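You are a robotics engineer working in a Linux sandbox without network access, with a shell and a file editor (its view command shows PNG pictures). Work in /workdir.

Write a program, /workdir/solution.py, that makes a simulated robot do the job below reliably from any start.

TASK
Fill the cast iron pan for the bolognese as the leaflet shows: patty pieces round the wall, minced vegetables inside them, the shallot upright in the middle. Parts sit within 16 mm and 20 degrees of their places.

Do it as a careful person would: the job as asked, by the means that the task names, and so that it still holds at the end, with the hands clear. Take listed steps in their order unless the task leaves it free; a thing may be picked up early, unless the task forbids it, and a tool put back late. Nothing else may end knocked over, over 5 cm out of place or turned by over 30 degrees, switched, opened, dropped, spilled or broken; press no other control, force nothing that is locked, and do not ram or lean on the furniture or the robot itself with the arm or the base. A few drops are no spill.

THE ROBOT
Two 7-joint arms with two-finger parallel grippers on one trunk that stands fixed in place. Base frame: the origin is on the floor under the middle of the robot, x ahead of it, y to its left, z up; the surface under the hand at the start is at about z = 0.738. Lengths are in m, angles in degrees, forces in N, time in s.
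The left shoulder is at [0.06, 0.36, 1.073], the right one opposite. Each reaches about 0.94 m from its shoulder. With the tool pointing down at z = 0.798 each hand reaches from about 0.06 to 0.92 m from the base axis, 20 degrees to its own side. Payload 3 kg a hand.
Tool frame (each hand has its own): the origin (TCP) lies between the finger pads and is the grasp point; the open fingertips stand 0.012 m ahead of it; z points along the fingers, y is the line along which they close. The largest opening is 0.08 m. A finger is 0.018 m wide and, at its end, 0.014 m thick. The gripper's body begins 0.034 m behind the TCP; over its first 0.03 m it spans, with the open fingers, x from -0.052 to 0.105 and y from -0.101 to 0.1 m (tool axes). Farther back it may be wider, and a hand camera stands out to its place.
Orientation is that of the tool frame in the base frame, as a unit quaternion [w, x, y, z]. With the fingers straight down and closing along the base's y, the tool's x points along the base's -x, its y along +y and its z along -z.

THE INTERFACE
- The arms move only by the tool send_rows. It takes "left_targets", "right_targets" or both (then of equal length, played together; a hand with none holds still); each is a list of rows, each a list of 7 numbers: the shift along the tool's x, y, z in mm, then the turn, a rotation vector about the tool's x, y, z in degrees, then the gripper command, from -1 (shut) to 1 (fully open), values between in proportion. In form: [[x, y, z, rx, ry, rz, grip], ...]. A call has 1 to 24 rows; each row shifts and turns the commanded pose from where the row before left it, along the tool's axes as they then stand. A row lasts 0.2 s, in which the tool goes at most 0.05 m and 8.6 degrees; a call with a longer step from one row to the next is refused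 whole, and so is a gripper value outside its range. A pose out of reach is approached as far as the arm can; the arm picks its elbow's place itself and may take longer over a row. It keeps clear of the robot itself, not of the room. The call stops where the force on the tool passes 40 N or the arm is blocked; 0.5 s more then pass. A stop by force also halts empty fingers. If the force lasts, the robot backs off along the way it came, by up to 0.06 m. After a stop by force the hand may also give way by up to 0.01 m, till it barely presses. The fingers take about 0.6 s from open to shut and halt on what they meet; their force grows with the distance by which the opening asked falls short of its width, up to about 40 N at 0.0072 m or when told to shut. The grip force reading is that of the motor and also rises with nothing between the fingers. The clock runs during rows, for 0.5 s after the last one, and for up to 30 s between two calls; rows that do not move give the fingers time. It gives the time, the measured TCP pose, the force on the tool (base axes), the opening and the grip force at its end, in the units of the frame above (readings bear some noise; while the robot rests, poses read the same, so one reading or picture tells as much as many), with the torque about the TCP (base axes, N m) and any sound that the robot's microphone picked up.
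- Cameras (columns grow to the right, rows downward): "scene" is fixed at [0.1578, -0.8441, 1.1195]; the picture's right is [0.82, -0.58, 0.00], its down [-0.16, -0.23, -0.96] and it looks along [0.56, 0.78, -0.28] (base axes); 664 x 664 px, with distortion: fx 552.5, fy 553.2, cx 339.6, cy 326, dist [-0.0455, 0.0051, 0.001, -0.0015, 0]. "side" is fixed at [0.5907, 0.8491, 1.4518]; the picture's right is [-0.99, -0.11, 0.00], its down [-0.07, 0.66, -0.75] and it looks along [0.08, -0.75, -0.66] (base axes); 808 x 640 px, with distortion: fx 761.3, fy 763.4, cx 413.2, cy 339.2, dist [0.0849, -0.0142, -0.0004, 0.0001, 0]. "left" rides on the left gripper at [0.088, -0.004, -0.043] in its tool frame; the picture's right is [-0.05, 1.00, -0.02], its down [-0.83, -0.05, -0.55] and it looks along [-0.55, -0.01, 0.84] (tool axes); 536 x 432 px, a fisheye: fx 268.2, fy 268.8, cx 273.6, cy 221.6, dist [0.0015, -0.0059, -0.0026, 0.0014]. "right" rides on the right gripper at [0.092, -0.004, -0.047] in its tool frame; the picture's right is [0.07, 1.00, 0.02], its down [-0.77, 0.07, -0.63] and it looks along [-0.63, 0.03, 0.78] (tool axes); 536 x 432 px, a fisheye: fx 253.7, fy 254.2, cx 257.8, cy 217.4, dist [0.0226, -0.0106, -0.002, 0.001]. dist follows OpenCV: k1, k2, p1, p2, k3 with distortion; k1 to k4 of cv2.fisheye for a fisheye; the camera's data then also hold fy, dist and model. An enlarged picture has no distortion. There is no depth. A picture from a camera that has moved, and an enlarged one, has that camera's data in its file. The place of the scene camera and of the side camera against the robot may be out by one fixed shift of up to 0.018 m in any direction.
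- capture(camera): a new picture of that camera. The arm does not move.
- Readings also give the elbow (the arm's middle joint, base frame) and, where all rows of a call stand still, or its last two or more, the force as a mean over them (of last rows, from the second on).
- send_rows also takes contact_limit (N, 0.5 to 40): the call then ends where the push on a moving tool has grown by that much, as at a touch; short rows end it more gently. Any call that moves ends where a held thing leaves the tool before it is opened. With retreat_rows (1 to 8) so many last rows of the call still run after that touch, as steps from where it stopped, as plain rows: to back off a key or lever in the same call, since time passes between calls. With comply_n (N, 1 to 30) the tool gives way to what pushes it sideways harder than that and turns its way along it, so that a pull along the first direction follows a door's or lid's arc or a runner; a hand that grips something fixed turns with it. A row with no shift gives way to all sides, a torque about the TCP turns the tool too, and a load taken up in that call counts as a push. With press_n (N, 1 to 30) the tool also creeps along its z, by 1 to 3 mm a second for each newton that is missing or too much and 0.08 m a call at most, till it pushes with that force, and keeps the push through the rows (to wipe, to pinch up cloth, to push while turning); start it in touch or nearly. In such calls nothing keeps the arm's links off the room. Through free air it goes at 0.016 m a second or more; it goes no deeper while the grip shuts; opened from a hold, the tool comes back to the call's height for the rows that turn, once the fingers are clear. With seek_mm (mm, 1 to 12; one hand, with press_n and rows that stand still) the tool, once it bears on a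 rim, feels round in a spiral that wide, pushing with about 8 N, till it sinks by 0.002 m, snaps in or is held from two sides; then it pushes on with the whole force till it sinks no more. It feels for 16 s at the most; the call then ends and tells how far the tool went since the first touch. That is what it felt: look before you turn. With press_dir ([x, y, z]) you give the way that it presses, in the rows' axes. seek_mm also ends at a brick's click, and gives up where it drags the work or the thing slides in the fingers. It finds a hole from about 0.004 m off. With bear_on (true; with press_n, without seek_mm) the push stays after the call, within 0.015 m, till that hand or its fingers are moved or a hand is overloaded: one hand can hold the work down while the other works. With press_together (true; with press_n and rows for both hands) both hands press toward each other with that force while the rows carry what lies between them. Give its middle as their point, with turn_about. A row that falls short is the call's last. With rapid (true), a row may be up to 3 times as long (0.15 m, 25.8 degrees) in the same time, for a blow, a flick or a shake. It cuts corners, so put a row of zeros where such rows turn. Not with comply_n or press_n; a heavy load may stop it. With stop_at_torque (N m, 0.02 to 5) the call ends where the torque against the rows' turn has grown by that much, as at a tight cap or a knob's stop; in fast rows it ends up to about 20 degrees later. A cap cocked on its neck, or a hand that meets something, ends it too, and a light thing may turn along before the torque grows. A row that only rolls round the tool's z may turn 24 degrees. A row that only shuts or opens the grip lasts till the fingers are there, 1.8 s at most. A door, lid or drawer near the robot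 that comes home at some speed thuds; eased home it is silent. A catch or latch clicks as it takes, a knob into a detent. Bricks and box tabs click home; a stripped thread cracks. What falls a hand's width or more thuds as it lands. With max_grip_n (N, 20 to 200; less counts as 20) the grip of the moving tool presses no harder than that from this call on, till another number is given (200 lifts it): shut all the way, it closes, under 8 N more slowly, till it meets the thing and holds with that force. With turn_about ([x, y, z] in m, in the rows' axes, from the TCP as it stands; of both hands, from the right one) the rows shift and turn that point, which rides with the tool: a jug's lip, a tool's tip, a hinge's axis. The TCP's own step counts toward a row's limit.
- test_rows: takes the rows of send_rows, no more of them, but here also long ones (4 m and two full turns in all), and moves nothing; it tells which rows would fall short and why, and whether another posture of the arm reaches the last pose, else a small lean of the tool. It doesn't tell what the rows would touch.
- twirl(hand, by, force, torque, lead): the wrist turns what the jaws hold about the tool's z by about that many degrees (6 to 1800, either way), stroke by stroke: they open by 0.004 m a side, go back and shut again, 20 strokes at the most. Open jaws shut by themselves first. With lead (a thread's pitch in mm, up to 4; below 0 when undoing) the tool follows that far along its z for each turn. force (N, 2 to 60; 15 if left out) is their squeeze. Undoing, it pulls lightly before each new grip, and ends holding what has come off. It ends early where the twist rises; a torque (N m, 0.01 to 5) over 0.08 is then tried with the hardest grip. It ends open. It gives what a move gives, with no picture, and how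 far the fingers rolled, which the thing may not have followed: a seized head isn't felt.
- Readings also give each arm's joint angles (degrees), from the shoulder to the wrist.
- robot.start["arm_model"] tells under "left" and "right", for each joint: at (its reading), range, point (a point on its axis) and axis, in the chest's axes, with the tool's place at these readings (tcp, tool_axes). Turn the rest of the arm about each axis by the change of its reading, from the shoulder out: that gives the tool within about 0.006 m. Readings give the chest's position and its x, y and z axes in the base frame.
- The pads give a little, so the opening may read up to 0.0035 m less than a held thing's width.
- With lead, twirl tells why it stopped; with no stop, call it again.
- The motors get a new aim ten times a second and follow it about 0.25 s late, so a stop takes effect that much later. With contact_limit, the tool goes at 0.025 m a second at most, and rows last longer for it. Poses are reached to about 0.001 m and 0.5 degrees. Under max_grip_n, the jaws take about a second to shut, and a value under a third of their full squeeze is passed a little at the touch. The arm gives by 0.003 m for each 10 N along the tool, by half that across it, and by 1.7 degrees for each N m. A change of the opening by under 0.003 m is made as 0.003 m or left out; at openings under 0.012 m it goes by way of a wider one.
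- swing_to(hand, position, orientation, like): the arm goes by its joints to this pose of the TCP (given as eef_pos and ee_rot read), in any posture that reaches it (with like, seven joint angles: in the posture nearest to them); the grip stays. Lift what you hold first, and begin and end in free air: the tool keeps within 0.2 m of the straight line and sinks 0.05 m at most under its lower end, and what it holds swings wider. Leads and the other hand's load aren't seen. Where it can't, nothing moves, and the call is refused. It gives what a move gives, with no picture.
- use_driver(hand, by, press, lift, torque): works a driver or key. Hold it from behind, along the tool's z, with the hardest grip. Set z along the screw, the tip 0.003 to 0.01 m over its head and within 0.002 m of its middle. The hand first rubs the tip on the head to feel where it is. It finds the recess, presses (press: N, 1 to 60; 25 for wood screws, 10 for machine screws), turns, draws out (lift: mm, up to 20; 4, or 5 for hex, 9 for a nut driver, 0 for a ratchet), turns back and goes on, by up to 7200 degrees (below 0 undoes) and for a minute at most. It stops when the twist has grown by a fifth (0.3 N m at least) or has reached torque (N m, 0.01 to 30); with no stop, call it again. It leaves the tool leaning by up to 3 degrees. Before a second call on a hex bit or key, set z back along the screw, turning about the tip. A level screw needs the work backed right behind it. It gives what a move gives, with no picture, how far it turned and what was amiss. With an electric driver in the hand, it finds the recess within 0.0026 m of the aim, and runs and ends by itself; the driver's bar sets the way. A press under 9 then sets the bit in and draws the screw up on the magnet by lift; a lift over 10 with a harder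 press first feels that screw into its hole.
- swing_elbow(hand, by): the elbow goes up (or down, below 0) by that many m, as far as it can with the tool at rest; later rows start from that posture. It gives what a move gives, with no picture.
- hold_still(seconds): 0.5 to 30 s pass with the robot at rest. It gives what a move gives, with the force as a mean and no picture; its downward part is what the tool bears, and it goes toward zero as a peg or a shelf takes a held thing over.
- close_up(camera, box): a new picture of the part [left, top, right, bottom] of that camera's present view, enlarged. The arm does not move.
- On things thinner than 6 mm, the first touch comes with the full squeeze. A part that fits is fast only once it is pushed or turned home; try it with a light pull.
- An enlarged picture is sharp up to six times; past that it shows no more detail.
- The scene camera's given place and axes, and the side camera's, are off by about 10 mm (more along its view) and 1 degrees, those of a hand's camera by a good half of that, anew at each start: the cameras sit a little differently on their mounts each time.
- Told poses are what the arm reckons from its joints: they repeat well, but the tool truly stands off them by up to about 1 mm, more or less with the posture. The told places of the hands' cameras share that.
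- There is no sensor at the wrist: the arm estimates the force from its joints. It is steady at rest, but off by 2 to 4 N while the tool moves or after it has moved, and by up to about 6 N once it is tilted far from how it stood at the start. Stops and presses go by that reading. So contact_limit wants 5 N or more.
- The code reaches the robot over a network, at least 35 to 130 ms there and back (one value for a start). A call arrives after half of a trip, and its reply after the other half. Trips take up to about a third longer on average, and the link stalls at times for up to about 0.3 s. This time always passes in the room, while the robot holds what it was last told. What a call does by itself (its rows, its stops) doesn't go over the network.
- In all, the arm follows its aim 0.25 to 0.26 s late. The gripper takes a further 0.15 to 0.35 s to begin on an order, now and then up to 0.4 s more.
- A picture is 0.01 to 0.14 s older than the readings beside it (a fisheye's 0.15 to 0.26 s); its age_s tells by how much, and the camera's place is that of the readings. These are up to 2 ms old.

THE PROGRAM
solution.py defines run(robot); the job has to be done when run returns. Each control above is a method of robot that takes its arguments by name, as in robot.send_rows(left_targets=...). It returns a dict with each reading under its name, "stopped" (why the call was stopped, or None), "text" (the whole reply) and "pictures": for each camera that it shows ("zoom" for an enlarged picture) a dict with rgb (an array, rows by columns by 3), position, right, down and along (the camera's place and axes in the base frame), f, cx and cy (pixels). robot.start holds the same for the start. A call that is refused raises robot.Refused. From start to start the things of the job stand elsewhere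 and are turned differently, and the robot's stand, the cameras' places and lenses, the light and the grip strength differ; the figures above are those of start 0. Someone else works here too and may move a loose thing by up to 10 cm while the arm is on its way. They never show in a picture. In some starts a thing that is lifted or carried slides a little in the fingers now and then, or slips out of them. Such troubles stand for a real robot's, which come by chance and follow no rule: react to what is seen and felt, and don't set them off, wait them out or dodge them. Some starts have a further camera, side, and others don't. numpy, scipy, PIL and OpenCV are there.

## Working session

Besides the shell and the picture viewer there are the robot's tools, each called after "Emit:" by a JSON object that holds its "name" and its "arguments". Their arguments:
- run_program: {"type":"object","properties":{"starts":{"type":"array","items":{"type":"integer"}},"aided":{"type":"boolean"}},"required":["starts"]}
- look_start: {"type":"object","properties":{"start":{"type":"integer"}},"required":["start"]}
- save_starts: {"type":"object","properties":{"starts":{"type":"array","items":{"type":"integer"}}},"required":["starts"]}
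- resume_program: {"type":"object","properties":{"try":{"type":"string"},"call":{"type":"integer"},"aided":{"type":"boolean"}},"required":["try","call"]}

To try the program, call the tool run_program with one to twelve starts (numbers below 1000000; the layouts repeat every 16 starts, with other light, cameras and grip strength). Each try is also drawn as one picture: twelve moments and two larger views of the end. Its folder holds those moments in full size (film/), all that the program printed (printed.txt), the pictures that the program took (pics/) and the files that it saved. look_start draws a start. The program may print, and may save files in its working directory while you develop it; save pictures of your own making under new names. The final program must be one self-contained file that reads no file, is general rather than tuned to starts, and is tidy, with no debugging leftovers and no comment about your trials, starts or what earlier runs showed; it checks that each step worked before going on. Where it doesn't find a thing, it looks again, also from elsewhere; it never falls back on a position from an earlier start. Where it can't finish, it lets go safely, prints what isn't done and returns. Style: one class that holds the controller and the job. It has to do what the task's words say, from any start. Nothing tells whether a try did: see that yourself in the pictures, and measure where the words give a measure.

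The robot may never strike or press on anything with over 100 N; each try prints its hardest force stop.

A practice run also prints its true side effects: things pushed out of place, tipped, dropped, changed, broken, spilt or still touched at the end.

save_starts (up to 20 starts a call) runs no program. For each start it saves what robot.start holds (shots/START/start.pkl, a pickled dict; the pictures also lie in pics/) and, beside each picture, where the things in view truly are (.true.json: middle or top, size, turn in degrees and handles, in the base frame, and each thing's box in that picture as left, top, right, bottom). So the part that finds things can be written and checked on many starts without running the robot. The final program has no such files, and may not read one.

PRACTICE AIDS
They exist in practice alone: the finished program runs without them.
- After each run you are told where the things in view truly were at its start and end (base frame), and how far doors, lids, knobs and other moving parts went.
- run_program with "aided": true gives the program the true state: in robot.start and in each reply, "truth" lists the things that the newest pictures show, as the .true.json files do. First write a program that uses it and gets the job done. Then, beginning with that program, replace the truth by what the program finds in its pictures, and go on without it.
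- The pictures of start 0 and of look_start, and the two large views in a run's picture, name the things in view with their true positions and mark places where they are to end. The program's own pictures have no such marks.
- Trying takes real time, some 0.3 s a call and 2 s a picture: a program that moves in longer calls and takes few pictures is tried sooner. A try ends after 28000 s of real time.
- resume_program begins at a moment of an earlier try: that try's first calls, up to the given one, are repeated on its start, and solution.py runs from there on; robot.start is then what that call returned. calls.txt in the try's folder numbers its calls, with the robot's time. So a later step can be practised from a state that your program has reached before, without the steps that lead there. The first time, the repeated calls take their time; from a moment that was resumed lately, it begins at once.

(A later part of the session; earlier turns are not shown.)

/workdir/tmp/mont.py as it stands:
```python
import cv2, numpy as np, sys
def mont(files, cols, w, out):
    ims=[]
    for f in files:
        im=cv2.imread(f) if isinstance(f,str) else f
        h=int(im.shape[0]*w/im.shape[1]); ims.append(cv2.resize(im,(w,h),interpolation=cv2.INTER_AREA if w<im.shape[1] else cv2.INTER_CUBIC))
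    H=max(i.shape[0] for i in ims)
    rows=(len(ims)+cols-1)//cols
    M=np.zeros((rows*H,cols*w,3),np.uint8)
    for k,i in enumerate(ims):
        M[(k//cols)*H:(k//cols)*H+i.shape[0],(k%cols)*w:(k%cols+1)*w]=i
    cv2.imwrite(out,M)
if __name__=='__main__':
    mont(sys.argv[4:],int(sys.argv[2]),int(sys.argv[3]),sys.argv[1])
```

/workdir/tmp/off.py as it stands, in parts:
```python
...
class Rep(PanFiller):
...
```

```bash
cd /workdir; cat parts/e_room.py
```

```text
    # ---------------------------------------------------------------- clearances

    @staticmethod
    def hand_points(position, rotation, opening):
        """Points along the edges of the hand, for each of these poses."""
        finger = np.vstack([box_edges(*box, 0.007) for box in FINGER]) + (0, opening / 2, 0)
        local = np.vstack([finger, finger * (1, -1, 1), *(box_edges(*box, 0.018) for box in PALM)])
        points = position[:, None] + local @ rotation.inv().as_matrix()
        return points.astype(np.float32)

    def off_leaflet(self, points):
        """Distance from the leaflet, its stand and the wall behind them."""
        card = self.leaflet
        offset = points - card.foot
        stand = outside(abs(offset @ card.axes[0]) - card.half, offset @ card.axes[2],
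                        offset[..., 2] - 1.5 * card.half * card.axes[1, 2])
        return np.minimum(stand, 0.175 - offset @ unit(card.axes[1] * FLAT))

    def off_pan(self, points):
        """Distance from the pan's flaring wall and from its handles."""
        pan = self.pan
        along, across = (abs((points - pan.middle) @ heading(pan.angle + turn)) for turn in (0, 90))
        out, above = apart(points, pan.middle), points[..., 2] - self.rim_level(pan.radius)
        wall = outside(0.97 * pan.radius + 0.17 * np.minimum(above, 0) - out,
                       out - pan.radius - 0.003, above)
        handles = outside(abs(along - 1.13 * pan.radius) - 0.13 * pan.radius,
                          across - 0.28 * pan.radius, above)
        return np.minimum(wall, handles)

    def off_floor(self, points, floor):
        """Distance from the floor under a piece and from the board last seen."""
        room = points[..., 2] - floor
        if self.board is not None and floor < self.table + BOARD_TOP - 0.002:
            beyond = (points[..., :2] @ self.board[:, :2].T + self.board[:, 2]).max(-1) - 0.002
            beyond = np.maximum(beyond, self.pan.radius - apart(points, self.pan.middle))
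            room = np.minimum(room, outside(beyond, points[..., 2] - self.table - BOARD_TOP))
        return room

    def off_food(self, points, pieces):
        room = np.ones(points.shape[:-1])
        for piece in pieces:
            surface = self.surface(piece)
            beside = apart(points, piece.middle) - apart(surface, piece.middle).max()
            room = np.minimum(room, outside(beside, points[..., 2] - surface[:, 2].max()))
        return room

    def fixed(self, points):
        """Which of these points belong to the pan or the leaflet."""
        return np.minimum(self.off_pan(points), self.off_leaflet(points)) < 0.005

    def sight_room(self, spot, eye):
        """How closely the pan or the leaflet comes to the lines of sight to a spot."""
        line = np.linspace(spot, eye, 30)[1:]
        return np.minimum(self.off_pan(line), self.off_leaflet(line)).min(0)

    # ---------------------------------------------------------------- planning

    def strain(self, hand, position, rotation):
        """Cost of these poses for the arm."""
        span, bend, roll = self.posture(hand, position, rotation)
        twist = self.to_polar(hand, position, rotation)[:, 5]
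        return (penalty(span, 0.69, 0.7175) + penalty(bend, 32, 18)
                + penalty(np.maximum(abs(roll), abs(twist)), 150, 163))

    def jitter(self, count):
        """Random costs, so that what is tried after a setback differs from what failed."""
        return self.chance.uniform(0, min(self.setbacks, 4), count)

    def viewpoint(self, hand, spot, distance, baseline, twist):
        """The two hand poses of a stereo pair that looks down on a spot, near this twist."""
        yaw, lean, off_axis = (grid.ravel() for grid in np.meshgrid(
            np.arange(0, 360, 15), np.arange(-12, 37, 8), (30, 40, 50)))
        rotation = attitude(yaw, lean)
        eye = spot - distance * attitude(yaw, lean - off_axis).apply(UP)
        position = eye - rotation.apply(self.camera[hand].eye)
        cost = (((off_axis - lean) / 20) ** 2 + (off_axis > 45) + self.jitter(len(yaw))
                + abs(self.to_polar(hand, position, rotation)[:, 5] - twist) / 60)
        sidestep = rotation.apply([0, baseline / 2, 0])
        for step in (-sidestep, sidestep):
            points = self.hand_points(position + step, rotation, 0.08)
            room = np.minimum(self.off_leaflet(points), self.off_pan(points))
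            room = np.minimum(room, points[..., 2] - self.table - 0.055).min(1)
            cost += (self.strain(hand, position + step, rotation) + penalty(room, 0.025, 0.012)
                     + 400 * np.maximum(0.02 - self.sight_room(spot, eye + step), 0))
        best = cost.argmin()
        if np.isinf(cost[best]):
            raise Setback(f"the {hand} hand has no view of a spot")
        return [(position[best] + side * sidestep[best], rotation[best]) for side in (-1, 1)]

    def holds(self, hand, piece, opening, others, floor):
        """All ways to have the hand at a piece, by yaw and grasp, and their costs."""
        yaw = np.repeat(np.arange(0, 360, 10), len(GRASPS))
        lean, rise, short, _ = np.tile(GRASPS, (36, 1)).T
        upright, frame = attitude(yaw, lean), Rotation.from_rotvec(tilting(piece.axis))
        rotation = frame * upright
        position = piece.middle + frame.apply(rise[:, None] * UP
                                              - short[:, None] * upright.apply(UP) * FLAT)
        cost = np.maximum(self.strain(hand, position, rotation),
                          self.strain(hand, position * FLAT + (self.table + CRUISE) * UP, rotation))
        close = [other for other in others if apart(other.middle, piece.middle) < 0.14]
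        usable = np.flatnonzero(np.isfinite(cost))
        points = self.hand_points(position[usable], rotation[usable], opening)
        for distance, easy, limit in ((lambda p: self.off_floor(p, floor), 0.003, 0.001),
                                      (self.off_pan, 0.007, 0.002),
                                      (self.off_leaflet, 0.016, 0.004),
                                      (lambda p: self.off_food(p, close), 0.007, -0.001)):
            cost[usable] += penalty(distance(points).min(1), easy, limit)
            clear = np.isfinite(cost[usable])
            usable, points = usable[clear], points[clear]
        return Record(position=position, rotation=rotation, cost=cost + self.jitter(len(cost)),
                      twist=self.to_polar(hand, position, rotation)[:, 5])

    def width(self, kind):
        """Opening at which the jaws squeeze a piece a little."""
        return 1.96 * self.size(kind)[0] - 0.0012

    def pick_options(self, hand, piece):
        """Holds that follow a piece's tilt wholly or in part; closing along it is safest."""
        others = [other for other in self.pieces if other is not piece]
        floor = np.clip(self.surface(piece)[:, 2].min(),
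                        self.table + PAN_BOTTOM * self.in_pan(piece), self.table + BOARD_TOP)
        slant = tilt(piece.axis)
        for ignored in (0, 12, 24):
            if ignored <= (0 if piece.kind == "shallot" else slant + 5):
                followed = Rotation.from_rotvec(tilting(piece.axis) * (1 - ignored / max(slant, 1)))
                as_held = Record(middle=piece.middle, axis=followed.apply(UP))
                holds = self.holds(hand, as_held, self.width(piece.kind) + 4 * JAW_STEP, others,
                                   floor)
                closing = holds.rotation.apply([0, 1, 0])
                holds.cost += (ignored / 6 + 6 * abs(closing @ UP) + 8 * abs(closing @ piece.axis)
                               + abs(holds.twist - self.twist(hand)) / 200)
                yield holds

    def place_options(self, hand, piece, place):
        """Holds that let a piece go on this place or just over it."""
        others = [other for other in self.pieces if other is not piece]
        if self.off_food(self.surface(place), others).min() > 0.002:
            for drop, cost in ((0.001, 0), (0.005, 3)):
                holds = self.holds(hand, Record(middle=place.middle + drop * UP, axis=UP),
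                                   self.width(piece.kind) + 2 * JAW_STEP, others,
                                   self.surface(place)[:, 2].min())
                holds.cost += cost
                yield holds

    def plan_move(self, hand, piece, place):
        """The best pair of holds with the same grasp, so that the piece arrives upright."""
        best = Record(cost=np.inf)
        picks = list(self.pick_options(hand, piece))
        index = np.arange(36 * len(GRASPS)).reshape(36, -1)
        i, k = (grid.ravel() for grid in np.broadcast_arrays(index[:, None], index[None]))
        for put in self.place_options(hand, piece, place):
            for pick in picks:
                cost = (pick.cost[i] + put.cost[k] + GRASPS[i % len(GRASPS), 3]
                        + abs(pick.twist[i] - put.twist[k]) / 150)
                n = cost.argmin()
                if cost[n] < best.cost:
                    best = Record(cost=cost[n], hand=hand, piece=piece, place=place,
                                  pick=(pick.position[i[n]], pick.rotation[i[n]]),
                                  put=(put.position[k[n]], put.rotation[k[n]]))
        return best

    def standing(self, kind, spot, level):
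        return Record(kind=kind, axis=UP,
                      middle=spot * FLAT + (self.table + level + self.size(kind)[1]) * UP)

    def by_pan(self, back, left):
        """A spot on the table, so far behind the pan's middle and to its left."""
        across = self.leaflet.axes[0]
        return self.pan.middle + back * np.cross(across, UP) + left * across

    @staticmethod
    def nearest_hand(spot):
        return "left" if spot[1] > 0 else "right"

    def progress(self):
        """The open places of each step, and the pieces that are not on a place."""
        pan, steps, loose = self.pan, [], list(self.pieces)
        for step in STEPS:
            steps.append([])
            for kind, out, angle in step:
                spot = pan.middle + out * pan.radius * heading(pan.angle + angle)
                there = [piece for piece in loose if piece.kind == kind
                         and apart(piece.middle, spot) < 0.009 and tilt(piece.axis) < 14
                         and self.surface(piece)[:, 2].min() < self.table + 0.014]
                if there:
                    loose.remove(there[0])
                else:
                    steps[-1].append(self.standing(kind, spot, PAN_BOTTOM))
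        return [places for places in steps if places], loose

    def candidates(self, steps, loose):
        """Moves that serve the first open step, each with a handicap.

        Besides the direct ones there are moves to the free table before the pan: they hand a
        piece over to the other arm, stand it up or get it out of another piece's way.
        """
        places = sum(steps, [])
        stretch = np.array([[apart(place.middle, SHOULDER[self.nearest_hand(piece.middle)]) ** 6
                             + 100 * (piece.kind != place.kind) for piece in loose]
                            for place in places])
        shared_out = {places[i]: self.nearest_hand(loose[k].middle)
                      for i, k in zip(*linear_sum_assignment(stretch))}
        wanted = [piece for piece in loose if any(piece.kind == p.kind for p in steps[0])]
        spots = [self.by_pan(-self.pan.radius - 0.07, left) for left in (0, 0.075, -0.075)]
        for piece in loose:
            handicap = 2.5 * (piece not in self.fresh) + 2 * (not self.in_pan(piece))
            handicap += 2 * max(0, piece.doubt - 2)
            hand = self.nearest_hand(piece.middle)
            for place in steps[0]:
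                for arm in SIDE:
                    if piece.kind == place.kind and apart(piece.middle, SHOULDER[arm]) < 0.91:
                        crossing = 4 * (arm != shared_out.get(place)) + 2 * (arm != hand)
                        yield handicap + crossing, arm, piece, place
            aside = tilt(piece.axis) < 14 and apart(np.array(spots), piece.middle).min() < 0.03
            in_way = any(apart(piece.middle, other.middle) < 0.07 for other in wanted + steps[0])
            if in_way and not aside:
                for spot in spots:
                    yield (handicap + (12 if piece in wanted else 18), hand, piece,
                           self.standing(piece.kind, spot, 0))

    def next_move(self, steps, loose):
        best = Record(cost=np.inf)
        for handicap, *move in sorted(self.candidates(steps, loose), key=lambda move: move[0]):
            if best.cost < handicap + 6:
                break
            plan = self.plan_move(*move)
            plan.cost += handicap
            best = min(best, plan, key=lambda option: option.cost)
        if np.isinf(best.cost):
            raise Setback("no piece can be brought to an open place")
        return best
```

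```bash
cd /workdir; cat parts/f_job.py; cat tmp/debug_tail.py; cat tmp/off.py
```

```text
    # ---------------------------------------------------------------- looking

    def view_from(self, hand, eye, yaw, lean):
        rotation = attitude(yaw, lean)
        self.travel(hand, np.array(eye) - rotation.apply(self.camera[hand].eye), rotation)
        self.wait(1.0)
        return self.capture(hand)

    def calibrate(self, hand, pan_middle):
        """Find how a camera sits on its bracket, and what white looks like to it."""
        side = SIDE[hand]
        board = pan_middle * FLAT + (0, 0.34 * side, self.table + BOARD_TOP)
        eye = (0.62 - 0.02 * self.setbacks, board[1], 0.99)
        views = [self.view_from(hand, eye, yaw * side, lean)
                 for yaw, lean in ((80, 10), (0, 0), (0, 36), (-90, 10), (-170, 0))]
        views.insert(0, views.pop(2))
        error = self.fit_mount(views)
        self.white[hand] = self.white_of([self.plan_view(view, board, 0.15, 0.002)
                                          for view in views])
        self.mount_error[hand] = error

    def view_pan(self):
        """A picture from high over the pan; after a setback, from a little elsewhere."""
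        return self.view_from("right", (0.52, -0.1, 1.12) + 0.02 * self.jitter(3) * FLAT, 15, 15)

    def find_pan(self):
        """Locate the pan, feel for the height of its floor, and locate the leaflet."""
        for hand in ("left", "right"):
            if hand not in self.white:
                self.rough_pan = self.rough_pan or self.spot_pan(self.view_pan())
                self.calibrate(hand, self.rough_pan[0])
        pan = self.fit_pan(self.view_pan())
        if not self.leaflet:
            rotation = attitude(0, 0)
            self.travel("right", pan.middle + (self.table + 0.05) * UP, rotation)
            shortfall = self.creep("right", pan.middle + (self.table - 0.01) * UP, rotation, 0.002)
            table = self.pose("right")[0][2] - FINGER[0, 1, 2] - PAN_BOTTOM
            view = self.view_pan()
            if shortfall < 0.003 or apart(self.fit_pan(view).middle, pan.middle) > 0.01:
                raise Setback("the pan's floor was not felt")
            self.table = table
            pan = self.fit_pan(view)
            eyes = [pan.middle + (-0.1, side, 1.08) for side in (0.01, -0.07)]
            self.leaflet = self.fit_leaflet(
                [self.view_from("right", eye, 0, -12) for eye in eyes], pan)
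        self.pan = pan

    def look(self, hand, spot, distance, twist=None):
        """Take a stereo pair of a spot and bring the list of pieces up to date."""
        spot = spot * FLAT + (self.table + 0.025) * UP
        first, second = self.viewpoint(hand, spot, distance, 0.045 + distance / 8,
                                       self.twist(hand) if twist is None else twist)
        half_angle = 32 if distance == NEAR else 38
        self.grip[hand] = 1.0
        self.travel(hand, *first)
        self.wait(1.0)
        views = [self.close_up(hand, spot, half_angle)]
        position, rotation = self.pose(hand)
        self.move(hand, position + second[0] - first[0], rotation)
        self.wait(1.0)
        views.append(self.close_up(hand, spot, half_angle))
        scan = self.stereo(views, spot, distance * half_angle / 52, 0.0003 + distance / 550)
        found = self.find_pieces(scan, self.white[hand])
        self.pieces = found + [piece for piece in self.pieces
                               if not self.overlaps(piece, found) and not self.gone(scan, piece)]
        self.fresh = found if distance == NEAR else []
        self.board = self.find_board(scan.plans[0])

    def gone(self, scan, piece):
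        return (self.in_view(scan, piece)
                and not any(self.shows(plan, piece) for plan in scan.plans))

    def shows(self, plan, piece):
        """Whether a plan view has this piece where it is thought to be."""
        contour, contrast = self.contour(plan, piece)
        chroma = plan.chroma[self.silhouette(plan, piece)]
        return (contrast > 0.45 and abs(self.excess_mm(plan, piece, contour)).mean() < 2.8
                and self.colour_misfit(piece.kind, np.median(chroma, 0)) < 1.5)

    def missing(self):
        needed = Counter(kind for step in STEPS for kind, _, _ in step)
        return (needed - Counter(piece.kind for piece in self.pieces)).total()

    def search(self):
        """Look over the boards and then all round them, until no piece is missing."""
        boards = ((-0.1, 0.26), (-0.1, 0.44), (0.14, 0.44), (0.14, 0.26))
        beyond = ((-0.24, 0.1), (-0.26, 0.34), (-0.18, 0.58), (0.1, 0.6), (0.28, 0.36))
        spots = [self.by_pan(back, side * out) for ring in (boards, beyond)
                 for side in (-1, 1) for back, out in ring] + [self.pan.middle]
        if self.last_spot is not None:
            spots = sorted([self.last_spot, *spots], key=lambda spot: apart(spot, self.last_spot))
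        for spot in spots:
            if self.missing():
                try:
                    self.look(self.nearest_hand(spot), spot, FAR)
                except Setback as setback:
                    print(f"Searching on: {setback}")

    def check_piece(self, hand, piece):
        plan = self.plan_view(self.close_up(hand, piece.middle, 26), piece.middle, 0.05, 0.0006)
        self.describe(plan, self.white[hand])
        if not self.shows(plan, piece):
            raise Setback(f"the {piece.kind} is no longer where it was seen")

    def check_pan(self, hand):
        """Make sure that the rim still shows where it was measured."""
        pan = self.pan
        edge = self.rim_points(self.capture(hand), pan.middle, pan.radius, 0.016)
        on_rim = abs(apart(edge, pan.middle) + RIM_BEVEL - pan.radius) < 0.005
        if len(edge) > 20 and on_rim.mean() < 0.5:
            raise PanMoved("the pan is no longer where it was seen")

    # ---------------------------------------------------------------- the job

    @staticmethod
    def over(pose, height):
        """A pose backed off upward, parallel to the pads."""
        position, rotation = pose
        closing = rotation.apply([0, 1, 0])
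        return position + height * unit(UP - closing[2] * closing), rotation

    def rise(self, hand):
        """Leave a piece slowly, then go up to the travelling height."""
        self.move(hand, *self.over(self.pose(hand), 0.025), 0.008)
        position, rotation = self.pose(hand)
        self.move(hand, np.maximum(position, (-9, -9, self.table + CRUISE)), rotation, 0.025)

    def take(self, move):
        hand, piece = move.hand, move.piece
        width = self.width(piece.kind)
        self.set_opening(hand, width + 4 * JAW_STEP)
        try:
            self.travel(hand, *self.over(move.pick, 0.022 + self.size(piece.kind)[1]), 0.004)
            self.check_piece(hand, piece)
            shortfall = self.creep(hand, *move.pick)
            if self.state["stopped"]:
                self.move(hand, *self.over(self.pose(hand), 0.002))
            if shortfall > 0.005:
                raise Setback(f"the fingers did not get down beside the {piece.kind}")
            if not self.pinch(hand, width, 1.2 if piece.kind in ("patty", "shallot") else 0.85):
                self.set_opening(hand, width + 4 * JAW_STEP)
                raise Setback(f"the fingers did not feel the {piece.kind}")
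        finally:
            self.rise(hand)

    def set_down(self, hand, pose):
        """Lower what the hand holds onto a pose and let go of it."""
        self.travel(hand, *self.over(pose, 0.028), 0.006)
        if self.creep(hand, *pose) > 0.02:
            raise Setback("something lies under the piece")
        self.set_opening(hand, self.opening(hand) + 2 * JAW_STEP)
        self.rise(hand)

    def carry(self, move):
        """Bring a held piece to its place, or else back to where it lay."""
        hand, piece = move.hand, move.piece
        self.pieces.remove(piece)
        try:
            if self.holding(hand):
                position, rotation = move.put
                self.travel(hand, position * FLAT + (self.table + CRUISE) * UP, rotation)
                self.last_spot = (piece.middle + position) / 2
            if not self.holding(hand):
                raise Setback(f"the {piece.kind} slipped from the fingers")
            self.check_pan(hand)
            self.set_down(hand, move.put)
        except Setback:
            if self.holding(hand):
                self.set_down(hand, move.pick)
            raise
        piece.middle, piece.axis = move.place.middle, UP
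        self.pieces.append(piece)
        self.last_spot = self.pan.middle if self.in_pan(piece) else piece.middle

    def advance(self):
        """Move one piece and look at the result."""
        for _ in range(5):
            if self.missing() > self.unfound:
                self.search()
                self.unfound = self.missing()
            steps, loose = self.progress()
            if not steps:
                return
            move = self.next_move(steps, loose)
            self.last_spot = move.piece.middle
            if move.piece in self.fresh:
                self.take(move)
                self.carry(move)
                return self.look(move.hand, self.last_spot, FAR)
            self.look(move.hand, move.piece.middle, NEAR, self.to_polar(move.hand, *move.pick)[5])
        raise Setback("no piece was seen well enough to take it")

    def open_places(self):
        if not self.pan:
            return [kind for step in STEPS for kind, _, _ in step]
        return [place.kind for places in self.progress()[0] for place in places]

    def fill(self):
        """Work until the pan is full, or until a dozen rounds have brought nothing."""
        fewest, idle = len(self.open_places()), 0
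        while self.open_places() and idle < 12:
            try:
                if not self.pan:
                    self.find_pan()
                self.advance()
            except Setback as setback:
                print(f"Trying again: {setback}")
                self.setbacks, self.unfound, self.fresh = self.setbacks + 1, 0, []
                if isinstance(setback, PanMoved):
                    self.pan, self.pieces, self.last_spot = None, [], None
            idle += 1
            if len(self.open_places()) < fewest:
                fewest, idle, self.setbacks = len(self.open_places()), 0, 0

    def run(self):
        self.fill()
        for hand in SIDE:
            try:
                self.park(hand)
            except Setback as setback:
                print(f"Not done: {setback}")
        left = ", ".join(f"{count} {kind}" for kind, count in Counter(self.open_places()).items())
        print(f"Not done: the pan still lacks {left}" if left else "The pan is filled.")


def run(robot):
    PanFiller(robot).run()


import pickle, traceback, time as _time
np.set_printoptions(suppress=True, precision=3, linewidth=200)
class Debug(PanFiller):
    def __init__(s, robot):
        super().__init__(robot); s.n = 0; s.forces = []
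    def say(s, *a): print(f"[{s.state['time']:.0f}]", *a)
    def dump(s, tag, **kw):
        def plain(x):
            if isinstance(x, Record): return {k: (v.astype(np.uint8) if k == 'rgb' else plain(v)) for k, v in vars(x).items()}
            if isinstance(x, (list, tuple)): return [plain(a) for a in x]
            return x
        s.n += 1
        pickle.dump({k: plain(v) for k, v in dict(kw, pan=s.pan, leaflet=s.leaflet, table=s.table, white=s.white, pieces=s.pieces, state={k: v for k, v in s.state.items() if k != 'pictures'}).items()}, open(f'd{s.n:03d}_{tag}.pkl', 'wb'))
    def stereo(s, views, middle, half, step):
        s.dump('scan', views=views, middle=middle, half=half, step=step, hand=[h for h in SIDE if not s.parked[h]][0])
        return super().stereo(views, middle, half, step)
    def find_pan(s):
        super().find_pan(); s.say('PAN', s.pan.middle, round(s.pan.radius, 4), s.pan.angle, 'table', round(s.table, 4), 'leaf', s.leaflet.foot, round(s.leaflet.half, 3), tilt(s.leaflet.axes[2]).round(1), s.mount_error)
    def settle(s, p):
        p.raw = (round(1000 * (p.middle[2] - s.table - s.size(p.kind)[1]), 1), round(float(tilt(p.axis)))); super().settle(p)
    def find_pieces(s, scan, white):
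        t = _time.process_time(); f = super().find_pieces(scan, white)
        s.say(f'LOOK d{s.n} {"N" if scan.step < 0.0007 else "F"} {_time.process_time() - t:.1f}s', ' '.join(f"{p.kind[:2]}({p.middle[0]:.3f},{p.middle[1]:.3f} z{p.raw[0]} t{p.raw[1]} D{p.doubt:.1f})" for p in f)); return f
    def send(s, hand, steps, **o):
        r = super().send(hand, steps, **o)
        if r: s.say('STOP', hand, r, s.state[hand + '_eef_pos'], s.state[hand + '_force'])
        for l in s.state['text'].split('\n'):
            if 'sound' in l.lower() or 'thud' in l.lower(): s.say('SOUND', l)
        return r
    def take(s, m):
        s.say(f'TAKE {m.hand} {m.piece.kind} {m.piece.middle} t{tilt(m.piece.axis):.0f} -> {m.place.middle} cost {m.cost:.1f} lean {tilt(-m.pick[1].apply(UP)):.0f}/{tilt(-m.put[1].apply(UP)):.0f} rise {1000 * (m.pick[0][2] - m.piece.middle[2]):.1f}/{1000 * (m.put[0][2] - m.place.middle[2]):.1f}'); super().take(m)
    def squeeze(s, hand, n):
        f = super().squeeze(hand, n); s.forces.append(f"{1000 * s.opening(hand):.1f}:{f:.1f}" + ('' if n == 1 else 'm')); return f
    def pinch(s, hand, w, f):
        s.forces = []; r = super().pinch(hand, w, f); s.say(f'PINCH {1000 * w:.1f}', *s.forces, r); s.forces = []; return r
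    def carry(s, m):
        try: super().carry(m)
        finally: s.say('CARRY', *s.forces)
    def creep(s, hand, p, r, *a):
        e0 = s.pose(hand)[0] - p; x = super().creep(hand, p, r, *a); s.say('CREEP', (1000 * e0).round(1), (1000 * (s.pose(hand)[0] - p)).round(1), np.degrees((s.pose(hand)[1] * r.inv()).magnitude()).round(1), s.state[hand + '_force']); return x
    def close_up(s, *a): s.last_view = super().close_up(*a); return s.last_view
    def capture(s, *a): s.last_view = super().capture(*a); return s.last_view
    def check_piece(s, hand, piece):
        try: super().check_piece(hand, piece)
        finally: s.dump('piece', view=s.last_view, piece=piece, hand=hand)
    def check_pan(s, hand, *a):
        try: super().check_pan(hand, *a)
        finally: s.dump('pan', view=s.last_view, hand=hand)


def run(robot):
    Debug(robot).run()
import pickle,sys,numpy as np,cv2,glob,time
sys.path.insert(0,'/workdir/tmp')
from mont import mont
np.set_printoptions(suppress=True,precision=2,linewidth=170)
exec(''.join(open(f).read() for f in sorted(glob.glob('/workdir/parts/*.py'))))
def load(s): return pickle.load(open(glob.glob(f'/workdir/runs/01[56]_start{s}/data.pkl')[0],'rb'))
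FIX=pickle.load(open('/workdir/tmp/fix.pkl','rb'))
class Off(PanFiller):
    def __init__(s,n):
        s.d=load(n); PanFiller.__init__(s,Record(start=s.d['start'])); s.T=s.d['truth']; t=s.T[0]; s.table=t['centre'][2]-t['size'][2]/2
        s.true_pan=Record(middle=np.array(t['centre'])*FLAT,radius=min(t['size'][:2])/2,angle=t['yaw']); s.pan=s.true_pan
        for h in SIDE: s.mount_error[h]=FIX[n,h]
    def views(s,tag,h=None,margin=0.004):
        out=[]
        for l in s.d['log']:
            if l['tag']==tag and h in(None,l['hand']): s.state=l['state']; s.h=l['hand']; out.append(s.hand_view(l['hand'],l['pic'],margin))
        return out
    if not hasattr(PanFiller,'pose'):
        def pose(s,h): q=s.state[h+'_ee_rot']; return np.array(s.state[h+'_eef_pos']),Rotation.from_quat([*q[1:],q[0]])
        def opening(s,h): return s.state[h+'_gripper_width']
        def hand_boxes(s,w): return np.array([[(0,w/2+0.007,0.003),(0.009,0.007,0.0095)],[(0,w/2+0.0105,-0.0115),(0.0105,0.0105,0.005)],[(0,w/2+0.013,-0.027),(0.0105,0.013,0.0105)]])
def show(rgb): return (255*np.clip(rgb[...,::-1]/np.percentile(rgb,99.5),0,1)**0.8).astype(np.uint8).copy()
CORN={160:(262,113,477,146),161:(335,164,567,163),162:(274,176,490,176),163:(305,130,515,112),164:(218,135,442,133),165:(238,161,447,132),166:(300,128,512,133),167:(268,170,475,178),168:(305,131,522,158),169:(240,130,468,122),170:(308,140,520,166),171:(250,150,474,122)}
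def leaf(o,n):
    if n>171: o.leaflet=Record(**pickle.load(open('/workdir/tmp/leaf.pkl','rb'))[n]); return
    c=np.array(CORN[n]).reshape(2,2); P=np.c_[1.15-c[:,1]*0.002+0.012,0.7-c[:,0]*0.002,[o.table]*2]
    a=unit(P[0]-P[1]); back=np.cross(a,UP); sl=0.5*back+0.866*UP
    o.leaflet=Record(foot=P.mean(0),axes=np.array([a,sl,0.5*UP-0.866*back]),half=apart(*P)/2)
def scan_of(o,tag,X,half=0.09,step=0.0006):
    vs=o.views(tag)
    if not vs: return None
    vs=vs[-2:] if len(vs)<5 else [vs[-4],vs[-1]]
    return o.stereo(vs,np.array([X[0],X[1],o.table+0.025]),half,step)
def whites(o):
    for h in SIDE:
        vs=o.views('cal',h); o.white[h]=o.white_of([o.plan_view(v,o.pan.middle+(0,0.34*SIDE[h],o.table+0.01),0.15,0.002) for v in vs[1:3]])
def draw(o,scan,ps):
    im=show(scan.plans[0].rgb)
    for p in ps:
        px=o.on_plan(scan.plans[0],o.surface(p)).astype(np.int32); cv2.polylines(im,[cv2.convexHull(px)],True,(255,0,0),1)
        cv2.putText(im,f'{p.kind[:2]}{p.doubt:.1f}/{tilt(p.axis):.0f}',tuple(px.min(0).tolist()),0,0.45,(0,0,0),1)
    return im
def rec(x):
    if isinstance(x,dict): return Record(**{k:(v.astype(np.float32) if k=='rgb' else v) for k,v in x.items()})
    return [rec(a) for a in x] if isinstance(x,list) else x
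class Rep(PanFiller):
    def __init__(s,f):
        d=s.d=pickle.load(open(f,'rb')); s.state=d['state']; s.table=d['table']; s.white=d['white']; s.setbacks=0; s.chance=np.random.default_rng(0); s.board=None; s.fresh=[]
        for k in('pan','leaflet','pieces','views','view','piece','table_end'): setattr(s,k,rec(d.get(k)))
        if not s.table_end and s.pan: s.table_end=Record(point=s.pan.middle+(0,-0.62,0),outward=heading(-90.))
        s.hand=d['hand']
    def scan(s): return s.stereo(s.views,s.d['middle'],s.d['half'],s.d['step'])
    def settle(s,p):
        p.raw=(round(1000*(p.middle[2]-s.table-s.size(p.kind)[1]),1),round(float(tilt(p.axis)))); PanFiller.settle(s,p)
def rep(run,n): return Rep(glob.glob(f'/workdir/runs/*{run}/d{n:03d}_*.pkl')[-1])
def brief(f): return ' '.join(f"{p.kind[:2]}({p.middle[0]:.3f},{p.middle[1]:.3f} z{p.raw[0]} t{p.raw[1]} D{p.doubt:.1f})" for p in f)
```

View /workdir/start0/pics/000_side.png

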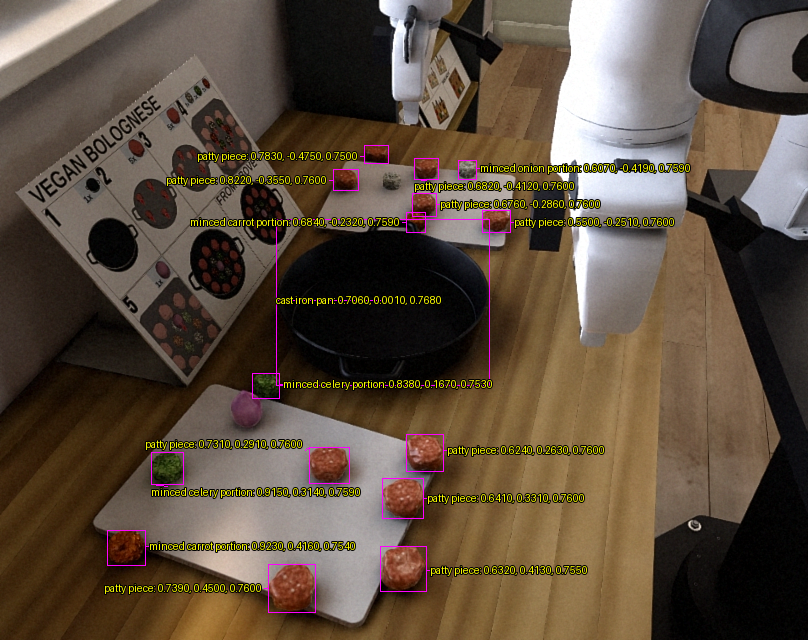

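View /workdir/start0/pics/000_scene.png

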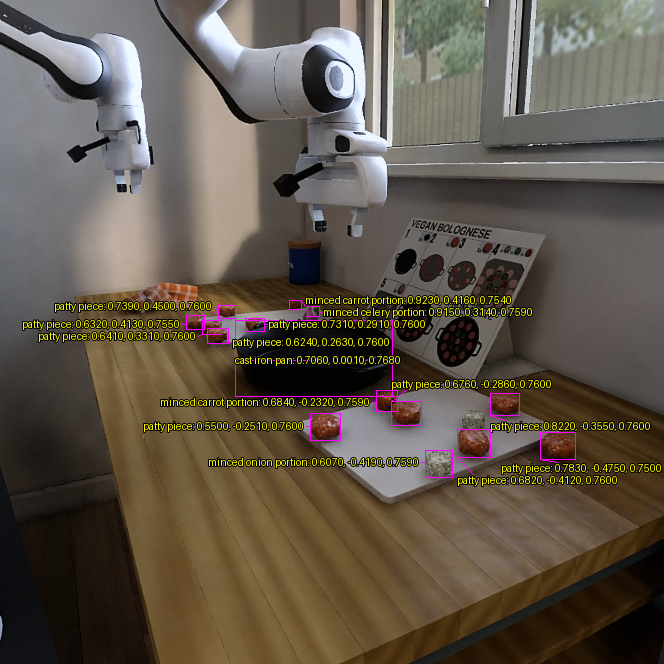

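```bash
cd /workdir; ls runs; ls runs/017_start197 | head -30; cat tmp/t19.py; cat tmp/t18.py; cat tmp/t15.py; cat shots/0/pics/*side*.true.json 2>/dev/null | head -c 1500; df -h /workdir | tail -1
```

```text
002_start0
004_start0
004_start5
005_start0
006_start16
007_start32
008_start32
009_start16
009_start32
010_start16
010_start32
011_start16
011_start32
011_start48
012_start32
012_start48
013_start3
013_start32
013_start48
013_start5
014_start32
014_start48
014_start5
015_start160
015_start161
015_start162
015_start163
015_start164
015_start165
015_start166
015_start167
015_start168
015_start169
015_start170
015_start171
016_start172
016_start173
016_start174
016_start175
017_start192
017_start197
017_start199
calls.txt
d001_scan.pkl
d002_scan.pkl
d003_scan.pkl
d004_scan.pkl
d005_scan.pkl
d006_scan.pkl
d007_scan.pkl
d008_scan.pkl
d009_scan.pkl
d010_scan.pkl
d011_piece.pkl
d012_pan.pkl
d013_scan.pkl
d014_scan.pkl
d015_piece.pkl
d016_pan.pkl
d017_scan.pkl
d018_scan.pkl
d019_piece.pkl
d020_scan.pkl
d021_scan.pkl
d022_scan.pkl
d023_piece.pkl
d024_pan.pkl
d025_scan.pkl
d026_scan.pkl
d027_piece.pkl
d028_pan.pkl
d029_scan.pkl
from off import *
out=[]; ims=[]
for f in sorted(glob.glob('/workdir/runs/017*/d*_pan.pkl')):
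    o=Rep(f); pan=o.pan; r=[]
    for d in(0*UP,*(0.04*heading(np.arange(0,360,90.)))):
        edge=o.rim_points(o.view,pan.middle+d,pan.radius,0.016); on=abs(apart(edge,pan.middle+d)+RIM_BEVEL-pan.radius)<0.005; r.append((len(edge),on.mean()))
        if not d.any() and on.mean()<0.62:
            im=show(o.view.rgb)
            for p,k in zip(o.project(o.view,edge).astype(int),on): cv2.circle(im,tuple(p.tolist()),2,(0,255,0) if k else (0,0,255),-1)
            ims.append(im)
    out.append(f"{r[0][0]}:{r[0][1]:.2f}/{max(a[1] for a in r[1:]):.2f}")
print(*out); mont(ims[:6],3,450,'m.png')
from off import *
ims=[]
for a in sys.argv[1:]:
    run,n=a.split(':'); o=rep(run,int(n)); sc=o.scan(); t=time.time(); ps=o.find_pieces(sc,o.white[o.hand]); print(a,f'{time.time()-t:.1f}s',len(ps),brief(ps) if len(ps)<5 else '')
    im=draw(o,sc,ps)
    for p in ps:
        c,_=o.contour(sc.plans[0],p)
        if c is not None: cv2.polylines(im,[c.astype(np.int32)],True,(0,255,0),1)
        px=o.on_plan(sc.plans[0],p.middle).astype(int); cv2.putText(im,f'{p.kind[:2]}{p.doubt:.1f}/{p.raw[1]}',(px[0]-30,px[1]),0,0.4,(0,255,255),1)
    ims.append(im)
mont(ims,min(3,len(ims)),500,'a.png')
from off import *
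from multiprocessing import Pool
EX={160:(.74,-.36,.85,.22),161:(.87,.06,.71,.32),162:(.85,.22,.77,.27),163:(.79,.08,.88,.27),164:(.76,.5,.88,.34),165:(.83,-.21,.86,.28),166:(.82,.09,.89,.3),167:(.68,.17,.83,.25),168:(.89,.205,.9,.28),169:(.9,.31,.84,.31),170:(.54,-.24,.926,.158),171:(.83,.26,.79,.46),172:(.77,.25,.82,.1),173:(.72,.22,.79,.32),174:(.85,-.29,.86,.35),175:(.6,-.33,.75,.22)}
def one(n):
    o=Off(n); leaf(o,n); o.state=o.d['start']; t=time.time()
    o.pieces=[Record(kind=[k for k in COLOURS if k in T['name']][0],middle=np.array(T['centre']),axis=UP,doubt=1) for T in o.T[1:]]
    for p,T in zip(o.pieces,o.T[1:]):
        if T.get('tilt',0)>10:
            d=p.middle-o.pan.middle-(0,0.34*np.sign(p.middle[1]-o.pan.middle[1]),0); d=np.array([np.sign(d[0]),0,0]) if abs(d[0])/0.15>abs(d[1])/0.115 else np.array([0,np.sign(d[1]),0])
            p.axis=unit(UP+d*np.tan(np.radians(T['tilt'])))
    e=EX[n]
    for k,xy in(('onion',e[:2]),('shallot',e[2:])): p=o.standing(k,np.array([*xy,0]),0.01*(n not in(161,163,165,170,171) or k=='onion')); p.doubt=1; o.pieces.append(p)
    out=[]
    for _ in range(25):
        steps,loose=o.progress()
        if not steps: break
        try: m=o.next_move(steps,loose)
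        except Setback as e: out.append('FAIL '+str([(p.kind,p.middle.round(3).tolist()) for p in loose])); break
        out.append(f"{m.hand[0]}{m.piece.kind[:2]}{'' if o.in_pan(m.place) else '*'}{m.cost-4.5:.0f}/{tilt(-m.put[1].apply(UP)):.0f}")
        m.piece.middle,m.piece.axis=m.place.middle,UP
    return f"{n} {time.time()-t:.0f}s "+' '.join(out)
if __name__=='__main__':
    with Pool(2) as P:
        for r in P.map(one,[int(a) for a in sys.argv[1:]] or range(160,176)): print(r)
{"time_s": 0.0, "things": [{"name": "cast iron pan", "centre": [0.706, 0.001, 0.768], "size": [0.372, 0.298, 0.062], "yaw": -88.0, "tilt": 0, "foot_top_z": [0.737, 0.799], "box": [276, 219, 489, 385]}, {"name": "patty piece", "centre": [0.676, -0.286, 0.76], "size": [0.043, 0.043, 0.024], "yaw": 136.0, "tilt": 0, "foot_top_z": [0.748, 0.772], "box": [412, 193, 436, 216]}, {"name": "patty piece", "centre": [0.632, 0.413, 0.755], "size": [0.043, 0.043, 0.024], "yaw": -105.0, "tilt": 21, "foot_top_z": [0.736, 0.774], "box": [380, 546, 426, 591]}, {"name": "patty piece", "centre": [0.55, -0.251, 0.76], "size": [0.043, 0.043, 0.024], "yaw": -131.0, "tilt": 0, "foot_top_z": [0.748, 0.772], "box": [482, 210, 510, 232]}, {"name": "patty piece", "centre": [0.641, 0.331, 0.76], "size": [0.043, 0.043, 0.024], "yaw": 45.0, "tilt": 0, "foot_top_z": [0.748, 0.772], "box": [382, 478, 423, 518]}, {"name": "patty piece", "centre": [0.822, -0.355, 0.76], "size": [0.043, 0.043, 0.024], "yaw": 151.0, "tilt": 0, "foot_top_z": [0.748, 0.772], "box": [333, 169, 358, 190]}, {"name": "patty piece", "centre": [0.624, 0.263, 0.76], "size": [0.043, 0.043, 0.024], "yaw": -9.0, "tilt": 0, "foot_top_z": [0.748, 0.772], "box": [406, 434, 443, 471]}, {"name": "patty piece", "centre": [0.783, -0.475, 0.75], "size": [0.043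, 0.043, 0.024], "yaw": -161.0, "tilt": 0, "foot_top_z": [0.737, 0.762], "box": [364, 145, 388, 163]}, {"name": "patty piece", "centre": [0.739, 0.45, 0.76], "size": [0.043, 0.043, 0.024], "y/dev/vda        252G  4.2G   77G   6% /
```

```bash
cd /workdir; grep -h "PAN" runs/017_start192/printed.txt | cut -c1-200 | head -2; grep -h STOP runs/017_start192/printed.txt | grep -v "left the tool" | cut -c1-260; grep -h STOP runs/017_start197/printed.txt | head -5 | cut -c1-220; cat tmp/mont.py; head -5 runs/017_start192/calls.txt | cut -c1-300
```

```text
[82] PAN [0.704 0.    0.   ] 0.1489 -89.0 table 0.7383 leaf [ 0.904 -0.04   0.738] 0.212 59.9 {'right': array([ 0.003,  0.004, -0.002, -0.005, -0.004,  0.008]), 'left': array([ 0.002,  0.003,  0.007, 
[1055] PAN [0.704 0.    0.   ] 0.1489 -89.0 table 0.7383 leaf [ 0.904 -0.04   0.738] 0.212 59.9 {'right': array([ 0.003,  0.004, -0.002, -0.005, -0.004,  0.008]), 'left': array([ 0.002,  0.003,  0.007
[71] STOP right stopped in row 20 (right hand): the force on the tool changed by as much as was asked; the commanded pose now lies on the row's line, as far along as the tool got [0.7037, 0.001, 0.7558] [0.9, -0.3, -0.9]
[1188] STOP right stopped in row 4 (right hand): the force on the tool passed its limit at 97 N (the readings are from after the stop); the commanded pose is now the measured one [0.7195, -0.6879, 0.9561] [0.8, 0.6, -2.8]
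[1191] STOP right stopped in row 3 (right hand): the force on the tool passed its limit at 40 N (the readings are from after the stop); the commanded pose is now the measured one [0.7216, -0.6868, 0.9506] [0.7, 1.1, -2.9]
[1192] STOP right stopped in row 3 (right hand): the force on the tool passed its limit at 70 N (the readings are from after the stop); the commanded pose is now the measured one [0.6943, -0.6695, 0.9482] [3.4, -0.2, -2.1]
[1193] STOP right stopped in row 2 (right hand): the force on the tool passed its limit at 40 N (the readings are from after the stop); the commanded pose is now the measured one [0.6825, -0.6612, 0.9485] [1.0, -0.3, -5.0]
[1287] STOP right stopped in row 3 (right hand): the force on the tool passed its limit at 53 N (the readings are from after the stop); the commanded pose is now the measured one [0.7647, -0.5305, 0.9602] [0.4, 0.9, -1.4]
[1393] STOP right stopped in row 3 (right hand): the force on the tool passed its limit at 63 N (the readings are from after the stop); the commanded pose is now the measured one [0.681, -0.677, 0.9572] [-0.2, 0.9, -2.4]
[1398] STOP right stopped in row 5 (right hand): the force on the tool passed its limit at 59 N (the readings are from after the stop); the commanded pose is now the measured one [0.6928, -0.6702, 0.9406] [0.3, 2.4, -1.0]
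[1885] STOP right stopped in row 2 (right hand): the force on the tool passed its limit at 210 N (the readings are from after the stop); the commanded pose is now the measured one [0.67, -0.6449, 0.9685] [-6.3, 5.5, 2.5]
[1890] STOP right stopped in row 3 (right hand): the force on the tool passed its limit at 40 N (the readings are from after the stop); the commanded pose is now the measured one [0.6722, -0.6455, 0.9643] [2.1, 1.4, -1.2]
[73] STOP right stopped in row 19 (right hand): the force on the tool changed by as much as was asked; the commanded pose now lies on the row's line, as far along as the tool got [0.6693, -0.0135, 0.7552] [-0.7, 1.1, 1.9
[559] STOP right stopped in row 1 (right hand): the held thing left the tool; the commanded pose is now the measured one [0.6558, -0.3734, 0.7697] [-1.1, 0.3, 0.7]
[627] STOP left stopped in row 1 (left hand): the held thing left the tool; the commanded pose is now the measured one [0.6397, 0.2042, 0.7676] [-0.3, 0.0, -0.4]
[690] STOP left stopped in row 1 (left hand): the held thing left the tool; the commanded pose is now the measured one [0.5351, 0.3736, 0.7695] [2.3, 0.0, 0.9]
[772] STOP left stopped in row 1 (left hand): the held thing left the tool; the commanded pose is now the measured one [0.513, 0.2786, 0.769] [0.4, 0.0, -1.8]
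import cv2, numpy as np, sys
def mont(files, cols, w, out):
    ims=[]
    for f in files:
        im=cv2.imread(f) if isinstance(f,str) else f
        h=int(im.shape[0]*w/im.shape[1]); ims.append(cv2.resize(im,(w,h),interpolation=cv2.INTER_AREA if w<im.shape[1] else cv2.INTER_CUBIC))
    H=max(i.shape[0] for i in ims)
    rows=(len(ims)+cols-1)//cols
    M=np.zeros((rows*H,cols*w,3),np.uint8)
    for k,i in enumerate(ims):
        M[(k//cols)*H:(k//cols)*H+i.shape[0],(k%cols)*w:(k%cols+1)*w]=i
    cv2.imwrite(out,M)
if __name__=='__main__':
    mont(sys.argv[4:],int(sys.argv[2]),int(sys.argv[3]),sys.argv[1])
1 2.0 s send_rows
2 3.6 s send_rows
3 5.2 s hold_still
4 5.2 s capture
5 8.8 s send_rows
```

```bash
cd /workdir/tmp; cat > t20.py <<'E'
from off import *
for r in ('192','197','199'):
    seen={}
    for f in sorted(glob.glob(f'/workdir/runs/017*{r}/d*_pan.pkl')):
        o=Rep(f); seen.setdefault(o.hand,[]).append(o.view)
    for h,vs in seen.items():
        m=np.mean([v.rgb.mean(-1) for v in vs],0); v=vs[0]
        rr=np.hypot(*(np.indices(m.shape)[::-1]-v.middle[:,None,None]))
        print(r,h,m.shape,v.focal.round(),[(int(k),int(np.degrees(k/v.focal[0])),int(m[abs(rr-k)<4].mean())) for k in np.arange(0.46,0.66,0.03)*m.shape[1] if (abs(rr-k)<4).any()])
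E
python3 t20.py; python3 t19.py
```

```text
192 left (432, 536) [253. 253.] [(246, 55, 82), (262, 59, 83), (278, 63, 22), (294, 66, 1), (310, 70, 1), (326, 74, 1), (343, 77, 1)]
192 right (432, 536) [278. 279.] [(246, 50, 80), (262, 54, 92), (278, 57, 95), (294, 60, 53), (310, 63, 0), (326, 67, 0), (343, 70, 0)]
197 left (432, 536) [251. 252.] [(246, 56, 80), (262, 59, 86), (278, 63, 90), (294, 67, 77), (310, 70, 0), (326, 74, 0), (343, 78, 0)]
197 right (432, 536) [269. 269.] [(246, 52, 80), (262, 55, 82), (278, 59, 93), (294, 62, 29), (310, 66, 0), (326, 69, 0), (343, 73, 0)]
199 left (432, 536) [256. 257.] [(246, 55, 75), (262, 58, 77), (278, 62, 83), (294, 65, 75), (310, 69, 0), (326, 73, 0), (343, 76, 0)]
199 right (432, 536) [260. 261.] [(246, 54, 109), (262, 57, 117), (278, 61, 120), (294, 64, 0), (310, 68, 0), (326, 71, 0), (343, 75, 0)]
75:0.60/0.39 80:0.64/0.32 62:0.97/0.29 71:0.93/0.47 65:0.94/nan 55:0.89/0.34 79:0.53/0.27 64:0.64/0.40 70:0.81/0.35 57:0.98/0.40 109:0.94/0.34 113:0.91/0.34 62:0.37/0.31 114:0.83/0.36 110:0.86/0.44 83:0.42/0.30 54:0.80/0.32 77:0.99/0.35 75:0.99/0.31 78:0.83/0.36 73:0.96/0.23 69:0.90/0.33 77:0.94/0.31 76:0.99/0.38 79:0.96/0.26 73:0.90/0.41 73:0.96/0.39 76:0.80/0.45 69:0.80/0.36 117:0.94/0.26 75:0.79/0.52 87:0.89/0.39 94:0.89/0.31 86:0.93/0.45 83:0.94/0.34 50:0.98/0.50 76:0.91/0.36 67:0.96/0.32 73:0.88/0.43 71:0.99/0.40 97:0.80/0.41 72:0.81/0.27 70:0.94/0.51 68:0.93/0.32 124:0.98/0.40 126:0.97/0.28 135:0.90/0.34 84:0.86/0.32 106:0.92/0.29 86:0.86/0.37 116:0.91/0.36/workdir/tmp/t19.py:6: RuntimeWarning: Mean of empty slice.
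  edge=o.rim_points(o.view,pan.middle+d,pan.radius,0.016); on=abs(apart(edge,pan.middle+d)+RIM_BEVEL-pan.radius)<0.005; r.append((len(edge),on.mean()))
numpy/_core/_methods.py:144: RuntimeWarning: invalid value encountered in scalar divide
  ret = ret.dtype.type(ret / rcount)
```

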